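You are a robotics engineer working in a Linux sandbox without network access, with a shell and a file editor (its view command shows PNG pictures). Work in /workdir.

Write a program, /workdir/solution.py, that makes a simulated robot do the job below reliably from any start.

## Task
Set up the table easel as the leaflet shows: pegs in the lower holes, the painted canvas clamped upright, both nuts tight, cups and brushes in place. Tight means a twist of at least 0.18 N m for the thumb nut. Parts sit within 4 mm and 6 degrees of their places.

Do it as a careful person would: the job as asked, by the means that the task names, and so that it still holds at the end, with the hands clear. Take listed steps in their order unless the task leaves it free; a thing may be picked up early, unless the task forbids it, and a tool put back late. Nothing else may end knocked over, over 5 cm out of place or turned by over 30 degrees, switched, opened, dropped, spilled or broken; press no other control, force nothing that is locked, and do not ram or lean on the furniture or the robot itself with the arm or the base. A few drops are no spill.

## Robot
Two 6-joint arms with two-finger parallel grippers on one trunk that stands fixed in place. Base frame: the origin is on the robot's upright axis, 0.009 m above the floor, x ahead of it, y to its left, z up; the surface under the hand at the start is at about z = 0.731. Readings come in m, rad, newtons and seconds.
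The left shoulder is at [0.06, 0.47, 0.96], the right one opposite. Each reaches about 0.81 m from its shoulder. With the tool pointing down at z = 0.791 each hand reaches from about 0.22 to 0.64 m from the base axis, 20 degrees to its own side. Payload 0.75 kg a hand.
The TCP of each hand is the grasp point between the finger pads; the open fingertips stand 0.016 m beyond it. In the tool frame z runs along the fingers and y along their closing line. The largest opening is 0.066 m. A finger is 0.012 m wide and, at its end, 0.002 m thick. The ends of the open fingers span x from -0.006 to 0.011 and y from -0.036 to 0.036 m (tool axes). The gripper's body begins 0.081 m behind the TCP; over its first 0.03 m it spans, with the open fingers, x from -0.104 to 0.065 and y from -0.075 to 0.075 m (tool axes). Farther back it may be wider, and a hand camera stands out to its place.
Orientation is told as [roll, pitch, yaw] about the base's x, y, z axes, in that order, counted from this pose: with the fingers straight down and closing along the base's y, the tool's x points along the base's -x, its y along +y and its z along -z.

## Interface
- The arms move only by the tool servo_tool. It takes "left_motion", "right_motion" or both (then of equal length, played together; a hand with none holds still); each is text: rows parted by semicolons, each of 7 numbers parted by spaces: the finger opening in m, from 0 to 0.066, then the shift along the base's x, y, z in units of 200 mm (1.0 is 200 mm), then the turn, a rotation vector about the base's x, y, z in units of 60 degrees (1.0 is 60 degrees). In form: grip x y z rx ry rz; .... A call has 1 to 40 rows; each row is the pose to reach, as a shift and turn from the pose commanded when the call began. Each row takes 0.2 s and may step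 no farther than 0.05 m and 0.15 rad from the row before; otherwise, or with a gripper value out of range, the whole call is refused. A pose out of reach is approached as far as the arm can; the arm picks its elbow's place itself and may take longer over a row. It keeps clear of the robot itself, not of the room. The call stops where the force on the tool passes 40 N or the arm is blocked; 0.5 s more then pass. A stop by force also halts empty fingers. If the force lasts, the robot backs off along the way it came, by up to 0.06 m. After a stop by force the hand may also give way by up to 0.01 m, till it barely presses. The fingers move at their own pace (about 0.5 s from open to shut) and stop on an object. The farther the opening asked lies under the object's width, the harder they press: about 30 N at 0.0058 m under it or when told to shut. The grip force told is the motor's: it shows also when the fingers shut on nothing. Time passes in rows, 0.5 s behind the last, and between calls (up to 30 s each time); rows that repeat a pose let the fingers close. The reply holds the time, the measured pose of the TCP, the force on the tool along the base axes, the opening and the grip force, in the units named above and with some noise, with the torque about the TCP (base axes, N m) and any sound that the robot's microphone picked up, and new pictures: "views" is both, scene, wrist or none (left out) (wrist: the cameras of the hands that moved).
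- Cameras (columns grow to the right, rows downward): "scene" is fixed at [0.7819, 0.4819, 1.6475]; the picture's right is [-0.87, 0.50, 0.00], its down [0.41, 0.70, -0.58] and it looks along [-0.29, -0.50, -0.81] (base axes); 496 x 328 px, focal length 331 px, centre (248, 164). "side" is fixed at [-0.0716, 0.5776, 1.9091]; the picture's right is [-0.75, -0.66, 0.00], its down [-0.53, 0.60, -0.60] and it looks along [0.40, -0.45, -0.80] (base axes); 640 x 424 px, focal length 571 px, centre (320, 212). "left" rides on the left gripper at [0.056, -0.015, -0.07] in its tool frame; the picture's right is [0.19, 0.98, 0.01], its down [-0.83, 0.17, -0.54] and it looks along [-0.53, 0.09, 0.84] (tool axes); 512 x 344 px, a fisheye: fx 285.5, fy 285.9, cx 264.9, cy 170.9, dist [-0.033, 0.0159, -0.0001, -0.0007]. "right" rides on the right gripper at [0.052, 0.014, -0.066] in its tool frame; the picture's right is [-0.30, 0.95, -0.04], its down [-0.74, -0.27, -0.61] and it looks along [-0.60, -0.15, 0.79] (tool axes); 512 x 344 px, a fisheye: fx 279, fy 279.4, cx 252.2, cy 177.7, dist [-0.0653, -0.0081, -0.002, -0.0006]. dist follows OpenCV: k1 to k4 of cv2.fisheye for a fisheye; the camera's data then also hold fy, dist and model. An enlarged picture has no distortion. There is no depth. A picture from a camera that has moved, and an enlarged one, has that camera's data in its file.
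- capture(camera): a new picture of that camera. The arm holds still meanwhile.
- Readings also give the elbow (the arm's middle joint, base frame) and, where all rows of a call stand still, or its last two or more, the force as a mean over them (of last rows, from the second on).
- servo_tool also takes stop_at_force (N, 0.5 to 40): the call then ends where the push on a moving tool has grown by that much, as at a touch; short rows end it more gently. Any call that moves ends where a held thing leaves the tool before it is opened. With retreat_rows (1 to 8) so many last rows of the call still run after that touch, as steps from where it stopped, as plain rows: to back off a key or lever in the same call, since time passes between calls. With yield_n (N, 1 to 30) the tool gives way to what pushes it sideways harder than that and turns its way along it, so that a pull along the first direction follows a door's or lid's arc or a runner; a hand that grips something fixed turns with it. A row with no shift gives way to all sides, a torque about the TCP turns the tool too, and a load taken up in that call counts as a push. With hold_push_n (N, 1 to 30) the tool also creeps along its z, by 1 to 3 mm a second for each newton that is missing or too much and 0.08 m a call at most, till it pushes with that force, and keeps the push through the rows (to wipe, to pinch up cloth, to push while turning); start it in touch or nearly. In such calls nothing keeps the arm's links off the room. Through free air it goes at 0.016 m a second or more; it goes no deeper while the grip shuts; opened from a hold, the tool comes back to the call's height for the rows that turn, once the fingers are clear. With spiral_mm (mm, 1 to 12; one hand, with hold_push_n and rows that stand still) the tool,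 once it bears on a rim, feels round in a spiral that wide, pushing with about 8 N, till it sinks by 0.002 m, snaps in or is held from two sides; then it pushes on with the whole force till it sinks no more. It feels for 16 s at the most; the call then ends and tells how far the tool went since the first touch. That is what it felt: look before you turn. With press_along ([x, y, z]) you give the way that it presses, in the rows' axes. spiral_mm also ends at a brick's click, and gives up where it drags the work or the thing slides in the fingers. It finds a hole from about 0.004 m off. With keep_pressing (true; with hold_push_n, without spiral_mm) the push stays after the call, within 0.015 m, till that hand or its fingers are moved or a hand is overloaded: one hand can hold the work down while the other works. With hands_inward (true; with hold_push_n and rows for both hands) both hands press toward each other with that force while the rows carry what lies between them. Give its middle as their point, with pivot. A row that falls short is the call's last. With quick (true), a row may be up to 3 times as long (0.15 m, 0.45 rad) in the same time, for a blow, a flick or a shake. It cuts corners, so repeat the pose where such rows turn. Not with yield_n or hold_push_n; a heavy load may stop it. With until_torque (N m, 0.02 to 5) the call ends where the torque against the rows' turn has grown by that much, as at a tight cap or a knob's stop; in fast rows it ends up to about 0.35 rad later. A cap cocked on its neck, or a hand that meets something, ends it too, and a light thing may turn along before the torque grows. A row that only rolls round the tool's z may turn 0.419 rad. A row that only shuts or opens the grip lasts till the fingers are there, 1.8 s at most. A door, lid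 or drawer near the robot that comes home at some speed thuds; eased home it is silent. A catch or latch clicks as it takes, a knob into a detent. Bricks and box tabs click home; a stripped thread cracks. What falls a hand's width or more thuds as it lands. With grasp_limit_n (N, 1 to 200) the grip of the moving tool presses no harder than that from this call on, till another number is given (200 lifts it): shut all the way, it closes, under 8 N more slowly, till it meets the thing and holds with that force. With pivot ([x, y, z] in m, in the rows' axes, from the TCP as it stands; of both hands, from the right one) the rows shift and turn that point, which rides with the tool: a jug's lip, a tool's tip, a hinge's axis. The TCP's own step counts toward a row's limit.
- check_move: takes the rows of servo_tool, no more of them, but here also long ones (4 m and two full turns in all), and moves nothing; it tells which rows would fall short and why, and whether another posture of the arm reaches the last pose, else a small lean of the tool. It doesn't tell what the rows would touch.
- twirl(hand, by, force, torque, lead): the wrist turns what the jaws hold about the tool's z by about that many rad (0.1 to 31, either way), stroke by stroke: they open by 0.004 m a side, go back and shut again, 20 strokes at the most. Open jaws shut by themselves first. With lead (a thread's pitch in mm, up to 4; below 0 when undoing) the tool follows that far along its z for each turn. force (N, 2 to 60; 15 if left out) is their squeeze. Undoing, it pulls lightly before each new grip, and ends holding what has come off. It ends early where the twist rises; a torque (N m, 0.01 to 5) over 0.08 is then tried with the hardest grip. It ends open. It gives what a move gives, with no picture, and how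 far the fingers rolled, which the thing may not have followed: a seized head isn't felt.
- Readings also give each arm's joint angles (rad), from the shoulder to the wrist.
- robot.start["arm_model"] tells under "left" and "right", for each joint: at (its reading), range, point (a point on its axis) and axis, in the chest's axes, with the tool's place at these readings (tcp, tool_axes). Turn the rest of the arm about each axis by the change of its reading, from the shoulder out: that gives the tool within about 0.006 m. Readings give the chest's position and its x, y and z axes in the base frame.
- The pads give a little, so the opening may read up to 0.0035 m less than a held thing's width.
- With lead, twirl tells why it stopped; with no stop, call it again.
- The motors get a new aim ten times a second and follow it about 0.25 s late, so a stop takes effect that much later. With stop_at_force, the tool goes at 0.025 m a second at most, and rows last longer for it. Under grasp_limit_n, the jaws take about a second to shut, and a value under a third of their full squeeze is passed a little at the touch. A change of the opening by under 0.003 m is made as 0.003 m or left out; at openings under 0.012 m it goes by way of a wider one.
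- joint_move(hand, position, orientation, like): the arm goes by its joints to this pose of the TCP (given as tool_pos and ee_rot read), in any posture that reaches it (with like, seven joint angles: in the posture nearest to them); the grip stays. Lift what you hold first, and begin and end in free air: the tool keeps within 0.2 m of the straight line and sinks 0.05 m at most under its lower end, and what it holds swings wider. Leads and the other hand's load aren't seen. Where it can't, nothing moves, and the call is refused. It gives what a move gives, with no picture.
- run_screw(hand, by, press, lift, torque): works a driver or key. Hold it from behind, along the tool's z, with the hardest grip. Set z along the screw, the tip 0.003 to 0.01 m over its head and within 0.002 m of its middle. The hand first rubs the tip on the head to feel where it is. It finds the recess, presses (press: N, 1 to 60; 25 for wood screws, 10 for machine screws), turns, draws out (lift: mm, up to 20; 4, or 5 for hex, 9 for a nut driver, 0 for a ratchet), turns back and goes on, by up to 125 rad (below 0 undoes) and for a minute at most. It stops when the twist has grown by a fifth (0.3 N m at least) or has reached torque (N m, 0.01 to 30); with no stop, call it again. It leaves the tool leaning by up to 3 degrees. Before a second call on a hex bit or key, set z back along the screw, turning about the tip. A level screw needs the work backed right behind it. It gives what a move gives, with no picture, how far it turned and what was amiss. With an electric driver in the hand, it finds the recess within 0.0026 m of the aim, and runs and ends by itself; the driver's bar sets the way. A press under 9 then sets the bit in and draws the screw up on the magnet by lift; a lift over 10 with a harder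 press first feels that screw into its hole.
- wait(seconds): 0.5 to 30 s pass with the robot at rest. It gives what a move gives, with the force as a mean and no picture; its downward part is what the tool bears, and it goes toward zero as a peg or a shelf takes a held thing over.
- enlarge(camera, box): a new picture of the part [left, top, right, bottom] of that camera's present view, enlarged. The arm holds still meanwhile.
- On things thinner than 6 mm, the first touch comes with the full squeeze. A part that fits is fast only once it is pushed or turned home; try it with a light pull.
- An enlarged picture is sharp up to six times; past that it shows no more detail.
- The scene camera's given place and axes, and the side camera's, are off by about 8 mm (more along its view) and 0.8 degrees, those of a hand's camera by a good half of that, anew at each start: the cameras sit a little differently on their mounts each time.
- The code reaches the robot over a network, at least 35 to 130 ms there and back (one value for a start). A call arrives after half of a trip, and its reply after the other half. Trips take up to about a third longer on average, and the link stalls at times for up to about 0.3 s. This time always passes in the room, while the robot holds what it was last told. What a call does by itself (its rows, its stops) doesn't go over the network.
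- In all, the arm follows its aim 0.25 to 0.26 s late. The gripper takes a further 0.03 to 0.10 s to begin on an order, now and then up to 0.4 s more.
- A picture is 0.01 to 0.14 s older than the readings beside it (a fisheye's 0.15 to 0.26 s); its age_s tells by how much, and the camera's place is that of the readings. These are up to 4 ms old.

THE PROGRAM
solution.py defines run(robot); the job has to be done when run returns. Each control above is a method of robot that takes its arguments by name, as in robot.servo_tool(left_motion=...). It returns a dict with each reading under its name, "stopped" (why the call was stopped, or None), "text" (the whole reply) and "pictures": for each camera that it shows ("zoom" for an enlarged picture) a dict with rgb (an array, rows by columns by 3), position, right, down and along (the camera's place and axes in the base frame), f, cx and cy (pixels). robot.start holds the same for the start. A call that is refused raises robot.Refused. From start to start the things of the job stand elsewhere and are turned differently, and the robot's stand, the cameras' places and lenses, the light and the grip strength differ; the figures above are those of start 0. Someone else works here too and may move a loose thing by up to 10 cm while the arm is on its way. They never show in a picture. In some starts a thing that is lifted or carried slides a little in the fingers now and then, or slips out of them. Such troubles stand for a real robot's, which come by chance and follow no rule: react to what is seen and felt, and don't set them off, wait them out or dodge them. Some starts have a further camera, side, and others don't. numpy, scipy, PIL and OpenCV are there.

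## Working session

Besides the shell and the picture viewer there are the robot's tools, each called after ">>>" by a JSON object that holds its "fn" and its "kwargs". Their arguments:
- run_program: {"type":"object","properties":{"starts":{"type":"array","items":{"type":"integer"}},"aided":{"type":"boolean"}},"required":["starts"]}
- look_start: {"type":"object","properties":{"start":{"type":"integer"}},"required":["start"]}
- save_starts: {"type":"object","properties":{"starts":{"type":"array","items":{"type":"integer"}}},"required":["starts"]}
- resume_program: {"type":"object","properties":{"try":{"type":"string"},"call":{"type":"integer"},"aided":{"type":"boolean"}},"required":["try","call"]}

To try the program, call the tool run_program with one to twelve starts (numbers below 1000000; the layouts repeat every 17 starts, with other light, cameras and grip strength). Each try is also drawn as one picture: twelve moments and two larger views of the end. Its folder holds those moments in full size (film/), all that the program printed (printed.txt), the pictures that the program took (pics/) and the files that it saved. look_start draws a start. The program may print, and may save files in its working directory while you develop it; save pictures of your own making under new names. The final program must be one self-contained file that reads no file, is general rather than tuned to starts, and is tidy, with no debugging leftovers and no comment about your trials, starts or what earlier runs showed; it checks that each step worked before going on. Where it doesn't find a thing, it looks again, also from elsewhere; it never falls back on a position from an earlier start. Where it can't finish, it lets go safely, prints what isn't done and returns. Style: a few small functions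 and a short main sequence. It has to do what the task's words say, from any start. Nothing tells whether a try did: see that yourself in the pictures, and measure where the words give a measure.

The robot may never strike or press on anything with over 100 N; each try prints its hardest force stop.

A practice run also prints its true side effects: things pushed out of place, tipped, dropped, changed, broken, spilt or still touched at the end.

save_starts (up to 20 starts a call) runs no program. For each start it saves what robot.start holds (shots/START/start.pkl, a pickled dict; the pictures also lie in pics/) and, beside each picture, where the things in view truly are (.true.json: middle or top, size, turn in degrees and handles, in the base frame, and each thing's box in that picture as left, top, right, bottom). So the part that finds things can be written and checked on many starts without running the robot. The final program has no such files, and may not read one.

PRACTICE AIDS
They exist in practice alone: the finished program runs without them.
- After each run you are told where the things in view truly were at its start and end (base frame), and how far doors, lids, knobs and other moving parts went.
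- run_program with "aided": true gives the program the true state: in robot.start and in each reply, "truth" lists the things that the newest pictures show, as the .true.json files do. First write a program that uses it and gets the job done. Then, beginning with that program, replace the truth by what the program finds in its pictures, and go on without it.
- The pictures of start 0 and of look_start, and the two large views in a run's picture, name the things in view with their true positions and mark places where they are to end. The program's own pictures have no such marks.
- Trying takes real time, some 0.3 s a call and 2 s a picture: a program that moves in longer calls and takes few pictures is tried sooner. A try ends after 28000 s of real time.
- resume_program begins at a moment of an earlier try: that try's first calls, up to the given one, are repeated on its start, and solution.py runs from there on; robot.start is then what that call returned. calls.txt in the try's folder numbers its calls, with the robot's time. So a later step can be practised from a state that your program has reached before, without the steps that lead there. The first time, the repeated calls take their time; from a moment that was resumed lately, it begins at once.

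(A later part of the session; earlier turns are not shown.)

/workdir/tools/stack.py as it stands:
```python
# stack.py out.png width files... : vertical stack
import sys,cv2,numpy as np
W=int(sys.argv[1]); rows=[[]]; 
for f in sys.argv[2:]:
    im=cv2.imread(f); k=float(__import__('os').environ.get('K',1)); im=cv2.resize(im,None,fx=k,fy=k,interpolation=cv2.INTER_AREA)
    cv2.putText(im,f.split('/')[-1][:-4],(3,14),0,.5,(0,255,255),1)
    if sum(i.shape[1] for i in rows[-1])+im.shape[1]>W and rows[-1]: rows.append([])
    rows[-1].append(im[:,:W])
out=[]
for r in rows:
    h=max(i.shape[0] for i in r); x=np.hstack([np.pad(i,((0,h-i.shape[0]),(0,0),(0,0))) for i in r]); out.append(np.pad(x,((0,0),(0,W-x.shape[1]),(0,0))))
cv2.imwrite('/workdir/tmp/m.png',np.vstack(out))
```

>>> {"fn": "run_program", "kwargs": {"starts": [188,190,193,194,198]}}

```text
start 188: the program ran to its end; ended at 3387 s after 1858 calls; force stops 0; side effects: none; picture: runs/086_start188/film.png
truly, at the start (base frame, m): easel base middle [0.466, -0.111, 0.777], turned -100.0 degrees; easel upright middle [0.633, -0.015, 0.864], turned 88.0 degrees; rest peg middle [0.344, -0.102, 0.763], turned -111.0 degrees; easel upright middle [0.627, -0.155, 0.864], turned 88.0 degrees; rest peg middle [0.488, -0.358, 0.763], turned -129.0 degrees; cross rail middle [0.379, 0.175, 0.753], turned 88.0 degrees; picture ledge middle [0.453, 0.174, 0.757], turned 76.0 degrees; top clamp middle [0.574, 0.167, 0.756], turned 91.0 degrees; head rail middle [0.647, 0.174, 0.752], turned -78.0 degrees; painted canvas middle [0.628, -0.39, 0.796], turned 88.0 degrees; dipper cup middle [0.441, -0.288, 0.765], turned 114.0 degrees; dipper cup middle [0.396, -0.554, 0.759], turned 34.0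 degrees; blue stencil brush middle [0.531, -0.43, 0.807], turned 90.0 degrees; green stencil brush middle [0.531, -0.321, 0.802], turned 120.0 degrees; yellow stencil brush middle [0.504, -0.392, 0.797], turned -60.0 degrees; thumb nut middle [0.389, -0.398, 0.754], turned 12.0 degrees
truly, at the end (base frame, m): easel base middle [0.465, -0.112, 0.777], turned -100.0 degrees; easel upright middle [0.471, -0.173, 0.887], turned 80.0 degrees; rest peg middle [0.472, -0.053, 0.829], turned -88.0 degrees; easel upright middle [0.491, -0.056, 0.887], turned 80.0 degrees; cross rail middle [0.468, -0.112, 0.812], turned 80.0 degrees; picture ledge middle [0.464, -0.112, 0.846], turned -100.0 degrees; top clamp middle [0.486, -0.115, 0.951], turned -100.0 degrees; head rail middle [0.499, -0.117, 0.986], turned -100.0 degrees; painted canvas middle [0.467, -0.114, 0.9], turned -100.0 degrees; dipper cup middle [0.451, 0.014, 0.773], turned 42.0 degrees; dipper cup middle [0.52, 0.002, 0.773], turned -116.0 degrees; blue stencil brush middle [0.489, -0.244, 0.815], turned -141.0 degrees; green stencil brush middle [0.444, -0.236, 0.81], turned -180.0 degrees; yellow stencil brush middle [0.399, -0.228, 0.805], turned -50.0 degrees; thumb nut middle [0.511, -0.059, 0.999], turned 126.0 degrees; thumb nut middle [0.491, -0.176, 0.999], turned -147.0 degrees

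start 190: the program ran to its end; ended at 3340 s after 1843 calls; force stops 0; side effects: none; picture: runs/086_start190/film.png
truly, at the start (base frame, m): easel base middle [0.416, -0.03, 0.783], turned -93.0 degrees; easel upright middle [0.598, 0.081, 0.869], turned 85.0 degrees; rest peg middle [0.305, -0.033, 0.768], turned 102.0 degrees; easel upright middle [0.587, -0.059, 0.869], turned 85.0 degrees; rest peg middle [0.286, -0.228, 0.768], turned 96.0 degrees; cross rail middle [0.341, 0.265, 0.758], turned 66.0 degrees; picture ledge middle [0.445, 0.237, 0.762], turned 100.0 degrees; top clamp middle [0.533, 0.221, 0.761], turned 83.0 degrees; head rail middle [0.617, 0.339, 0.757], turned 154.0 degrees; painted canvas middle [0.578, -0.294, 0.801], turned 85.0 degrees; dipper cup middle [0.351, -0.268, 0.77], turned -24.0 degrees; dipper cup middle [0.42, -0.451, 0.764], turned -45.0 degrees; blue stencil brush middle [0.478, -0.286, 0.812], turned -66.0 degrees; green stencil brush middle [0.483, -0.221, 0.807], turned -146.0 degrees; yellow stencil brush middle [0.451, -0.36, 0.802], turned 47.0 degrees; thumb nut middle [0.414, -0.275, 0.759], turned -113.0 degrees
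truly, at the end (base frame, m): easel base middle [0.417, -0.03, 0.783], turned -93.0 degrees; easel upright middle [0.436, 0.029, 0.892], turned 87.0 degrees; rest peg middle [0.416, 0.03, 0.834], turned 80.0 degrees; easel upright middle [0.43, -0.09, 0.892], turned 87.0 degrees; rest peg middle [0.411, -0.089, 0.834], turned 92.0 degrees; cross rail middle [0.419, -0.03, 0.818], turned -93.0 degrees; picture ledge middle [0.415, -0.029, 0.852], turned -93.0 degrees; top clamp middle [0.439, -0.03, 0.956], turned -93.0 degrees; head rail middle [0.451, -0.031, 0.991], turned 86.0 degrees; painted canvas middle [0.42, -0.031, 0.905], turned -93.0 degrees; dipper cup middle [0.387, 0.094, 0.778], turned -75.0 degrees; dipper cup middle [0.458, 0.091, 0.778], turned -155.0 degrees; blue stencil brush middle [0.457, -0.157, 0.82], turned -44.0 degrees; green stencil brush middle [0.411, -0.156, 0.815], turned 138.0 degrees; yellow stencil brush middle [0.365, -0.153, 0.81], turned 63.0 degrees; thumb nut middle [0.451, -0.09, 1.004], turned -140.0 degrees

start 193: the program ran to its end; ended at 2749 s after 1523 calls; force stops 0; side effects: none; picture: runs/086_start193/film.png
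truly, at the start (base frame, m): easel base middle [0.456, -0.051, 0.772], turned 78.0 degrees; easel upright middle [0.631, 0.079, 0.858], turned 86.0 degrees; rest peg middle [0.535, -0.26, 0.757], turned 90.0 degrees; easel upright middle [0.619, -0.06, 0.858], turned 85.0 degrees; rest peg middle [0.369, -0.223, 0.757], turned 99.0 degrees; cross rail middle [0.361, 0.251, 0.747], turned 84.0 degrees; picture ledge middle [0.451, 0.269, 0.751], turned 78.0 degrees; top clamp middle [0.555, 0.27, 0.75], turned -82.0 degrees; head rail middle [0.644, 0.275, 0.746], turned 91.0 degrees; painted canvas middle [0.609, -0.295, 0.79], turned 85.0 degrees; dipper cup middle [0.419, -0.25, 0.76], turned -107.0 degrees; dipper cup middle [0.458, -0.471, 0.754], turned -64.0 degrees; blue stencil brush middle [0.5, -0.326, 0.801], turned 17.0 degrees; green stencil brush middle [0.509, -0.287, 0.796], turned -66.0 degrees; yellow stencil brush middle [0.515, -0.222, 0.791], turned -64.0 degrees; thumb nut middle [0.619, -0.404, 0.748], turned -27.0 degrees
truly, at the end (base frame, m): easel base middle [0.456, -0.051, 0.772], turned 77.0 degrees; easel upright middle [0.453, 0.011, 0.881], turned 77.0 degrees; rest peg middle [0.472, 0.007, 0.823], turned -111.0 degrees; easel upright middle [0.427, -0.106, 0.881], turned 77.0 degrees; rest peg middle [0.446, -0.11, 0.823], turned 86.0 degrees; cross rail middle [0.453, -0.051, 0.807], turned 77.0 degrees; picture ledge middle [0.457, -0.051, 0.841], turned 77.0 degrees; top clamp middle [0.435, -0.046, 0.945], turned 77.0 degrees; head rail middle [0.422, -0.044, 0.98], turned 77.0 degrees; painted canvas middle [0.453, -0.05, 0.894], turned 77.0 degrees; dipper cup middle [0.463, -0.178, 0.768], turned 128.0 degrees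; dipper cup middle [0.395, -0.162, 0.768], turned -93.0 degrees; blue stencil brush middle [0.438, 0.082, 0.809], turned -24.0 degrees; green stencil brush middle [0.484, 0.072, 0.804], turned 68.0 degrees; yellow stencil brush middle [0.529, 0.062, 0.799], turned 66.0 degrees; thumb nut middle [0.433, 0.015, 0.993], turned 59.0 degrees

start 194: the program ran to its end; ended at 3015 s after 1723 calls; force stops 0; side effects: none; picture: runs/086_start194/film.png
truly, at the start (base frame, m): easel base middle [0.373, -0.008, 0.771], turned -87.0 degrees; easel upright middle [0.572, 0.103, 0.858], turned 88.0 degrees; easel upright middle [0.567, -0.037, 0.858], turned 88.0 degrees; rest peg middle [0.334, -0.288, 0.757], turned -79.0 degrees; cross rail middle [0.31, 0.292, 0.747], turned 86.0 degrees; picture ledge middle [0.402, 0.28, 0.751], turned 83.0 degrees; top clamp middle [0.485, 0.258, 0.75], turned 93.0 degrees; head rail middle [0.575, 0.266, 0.746], turned 101.0 degrees; painted canvas middle [0.568, -0.272, 0.79], turned 88.0 degrees; dipper cup middle [0.262, -0.061, 0.757], turned -17.0 degrees; dipper cup middle [0.422, -0.391, 0.759], turned -89.0 degrees; blue stencil brush middle [0.453, -0.247, 0.801], turned -156.0 degrees; green stencil brush middle [0.47, -0.204, 0.796], turned 160.0 degrees; yellow stencil brush middle [0.465, -0.333, 0.791], turned 52.0 degrees; thumb nut middle [0.259, -0.396, 0.742], turned -125.0 degrees; thumb nut middle [0.274, -0.269, 0.748], turned -17.0 degrees
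truly, at the end (base frame, m): easel base middle [0.372, -0.009, 0.771], turned -87.0 degrees; easel upright middle [0.386, 0.052, 0.881], turned 93.0 degrees; easel upright middle [0.391, -0.068, 0.881], turned 92.0 degrees; cross rail middle [0.375, -0.009, 0.806], turned 93.0 degrees; picture ledge middle [0.371, -0.008, 0.84], turned -87.0 degrees; top clamp middle [0.394, -0.008, 0.945], turned -87.0 degrees; head rail middle [0.407, -0.007, 0.979], turned 92.0 degrees; painted canvas middle [0.375, -0.008, 0.894], turned -87.0 degrees; dipper cup middle [0.331, 0.109, 0.773], turned 20.0 degrees; dipper cup middle [0.402, 0.114, 0.767], turned 3.0 degrees; blue stencil brush middle [0.424, -0.132, 0.809], turned -135.0 degrees; green stencil brush middle [0.378, -0.134, 0.804], turned -67.0 degrees; yellow stencil brush middle [0.332, -0.136, 0.799], turned 72.0 degrees; thumb nut middle [0.412, -0.067, 0.993], turned 73.0 degrees; thumb nut middle [0.406, 0.053, 0.993], turned -49.0 degrees

start 198: the program ran to its end; ended at 3885 s after 1656 calls; force stops 0; side effects: easel post0 on the floor; picture: runs/086_start198/film.png
truly, at the start (base frame, m): easel base middle [0.39, -0.057, 0.773], turned -87.0 degrees; easel upright middle [0.581, -0.012, 0.859], turned 78.0 degrees; rest peg middle [0.247, -0.331, 0.753], turned 107.0 degrees; easel upright middle [0.575, -0.155, 0.859], turned -90.0 degrees; rest peg middle [0.26, -0.363, 0.759], turned 64.0 degrees; cross rail middle [0.365, 0.249, 0.749], turned 73.0 degrees; picture ledge middle [0.648, 0.227, 0.752], turned -147.0 degrees; top clamp middle [0.509, 0.199, 0.752], turned -115.0 degrees; head rail middle [0.461, 0.221, 0.748], turned 64.0 degrees; painted canvas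 middle [0.56, -0.36, 0.792], turned 83.0 degrees; dipper cup middle [0.385, -0.245, 0.761], turned 139.0 degrees; dipper cup middle [0.498, -0.415, 0.761], turned -47.0 degrees; blue stencil brush middle [0.461, -0.348, 0.802], turned 18.0 degrees; green stencil brush middle [0.453, -0.413, 0.797], turned 41.0 degrees; yellow stencil brush middle [0.473, -0.259, 0.792], turned -147.0 degrees; thumb nut middle [0.403, -0.34, 0.749], turned 176.0 degrees
truly, at the end (base frame, m): easel base middle [0.369, -0.057, 0.773], turned -80.0 degrees; easel upright middle [0.115, 0.479, 0.003], turned 133.0 degrees; rest peg middle [0.247, -0.331, 0.753], turned 107.0 degrees; easel upright middle [0.374, 0.005, 0.882], turned -80.0 degrees; rest peg middle [0.26, -0.363, 0.759], turned 64.0 degrees; cross rail middle [0.364, 0.249, 0.749], turned 73.0 degrees; picture ledge middle [0.647, 0.227, 0.752], turned -147.0 degrees; top clamp middle [0.508, 0.199, 0.752], turned -115.0 degrees; head rail middle [0.461, 0.221, 0.748], turned 64.0 degrees; painted canvas middle [0.56, -0.36, 0.792], turned 83.0 degrees; dipper cup middle [0.385, -0.245, 0.761], turned 139.0 degrees; dipper cup middle [0.498, -0.415, 0.761], turned -47.0 degrees; blue stencil brush middle [0.461, -0.348, 0.802], turned 18.0 degrees; green stencil brush middle [0.453, -0.413, 0.797], turned 41.0 degrees; yellow stencil brush middle [0.472, -0.259, 0.792], turned -147.0 degrees; thumb nut middle [0.403, -0.34, 0.749], turned 176.0 degrees
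Stopped: the upright is not to be found. Not done: upright. Not done: cross rail. Not done: peg. Not done: peg. Not done: ledge. Not done: canvas. Not done: clamp. Not done: head rail. Not done: nut. Not done: nut. Not done: cup. Not done: cup. Not done: yellow brush. Not done: green brush. Not done: blue brush.
```

```bash
cd /workdir; md5sum solution.py; for d in runs/085* runs/086*; do echo "$d: $(cut -c1-60 $d/printed.txt)"; done; P=runs/086_start194/pics; K=0.36 python tools/stack.py 1500 $(ls $P | grep zoom.png | sort -n | tail -96 | head -56 | sed "s|^|$P/|"); cp tmp/m.png tmp/m194.png; P=runs/086_start198/pics; K=0.33 python tools/stack.py 1530 $(ls $P | grep zoom.png | sort -n | sed -n 34,105p | sed "s|^|$P/|"); cp tmp/m.png tmp/m198.png
```

```text
4994d6d7933fe9a61d8c64dce57ba23d  solution.py
runs/085_start174: 
runs/085_start175: 
runs/085_start179: 
runs/085_start180: 
runs/085_start187: 
runs/086_start188: 
runs/086_start190: 
runs/086_start193: 
runs/086_start194: 
runs/086_start198: Stopped: the upright is not to be found. Not done: upright. 
```

View /workdir/tmp/m194.png

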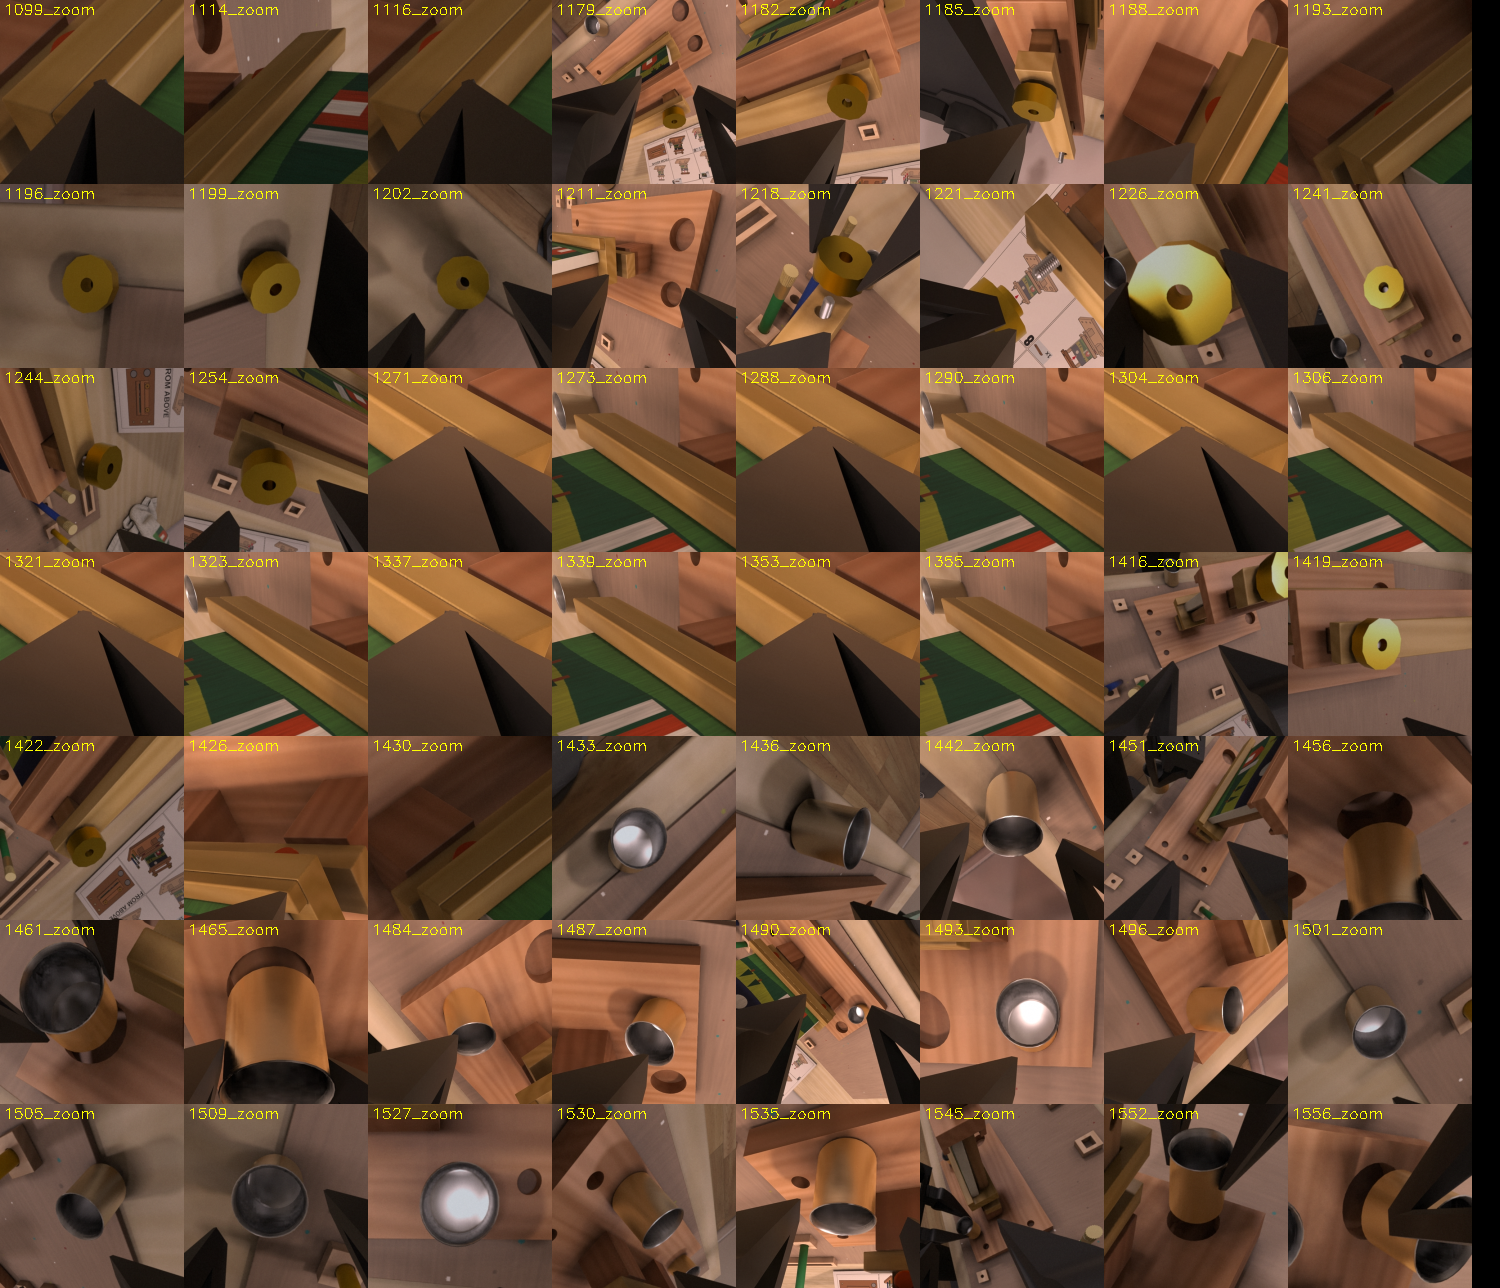

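View /workdir/tmp/m198.png

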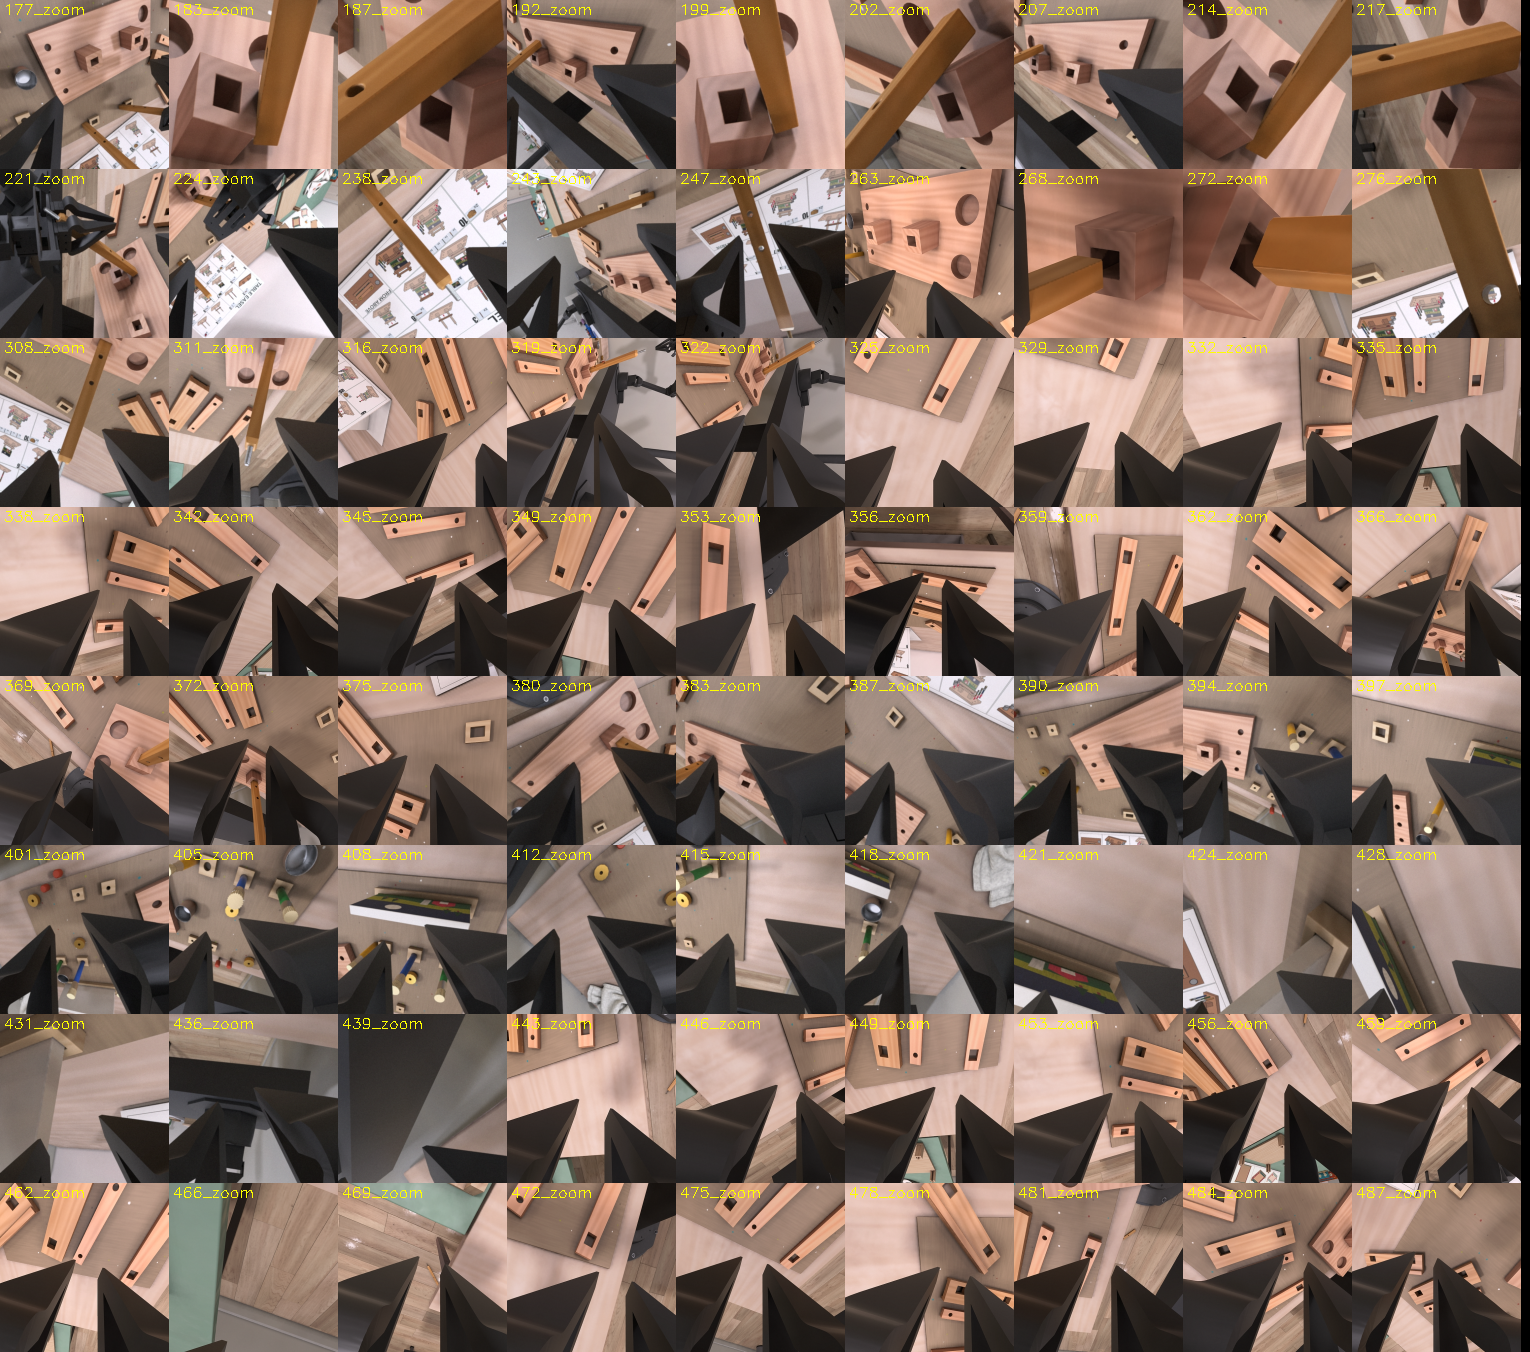

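View /workdir/runs/085_start175/film.png

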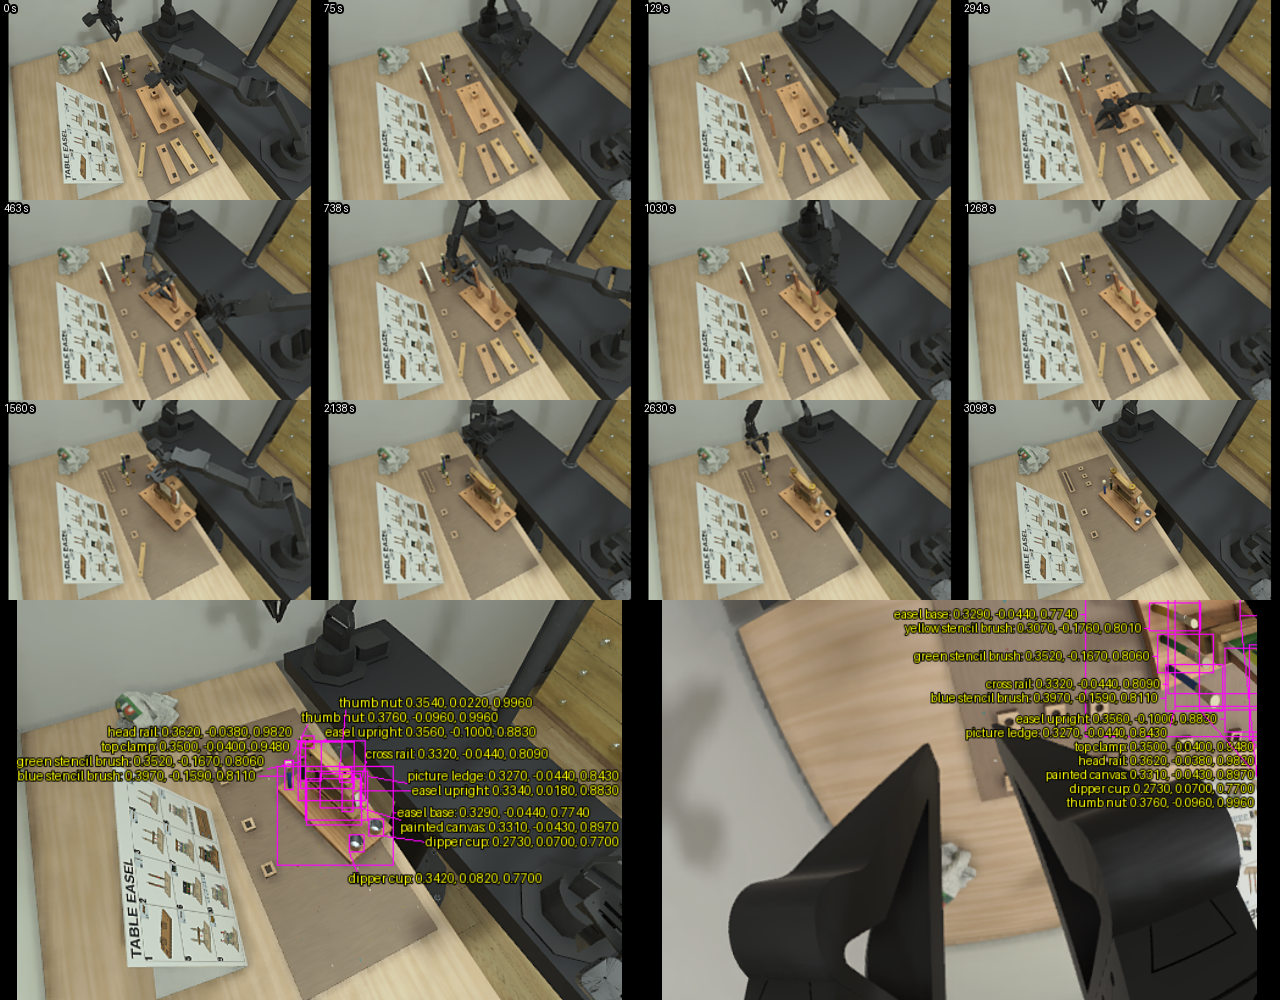

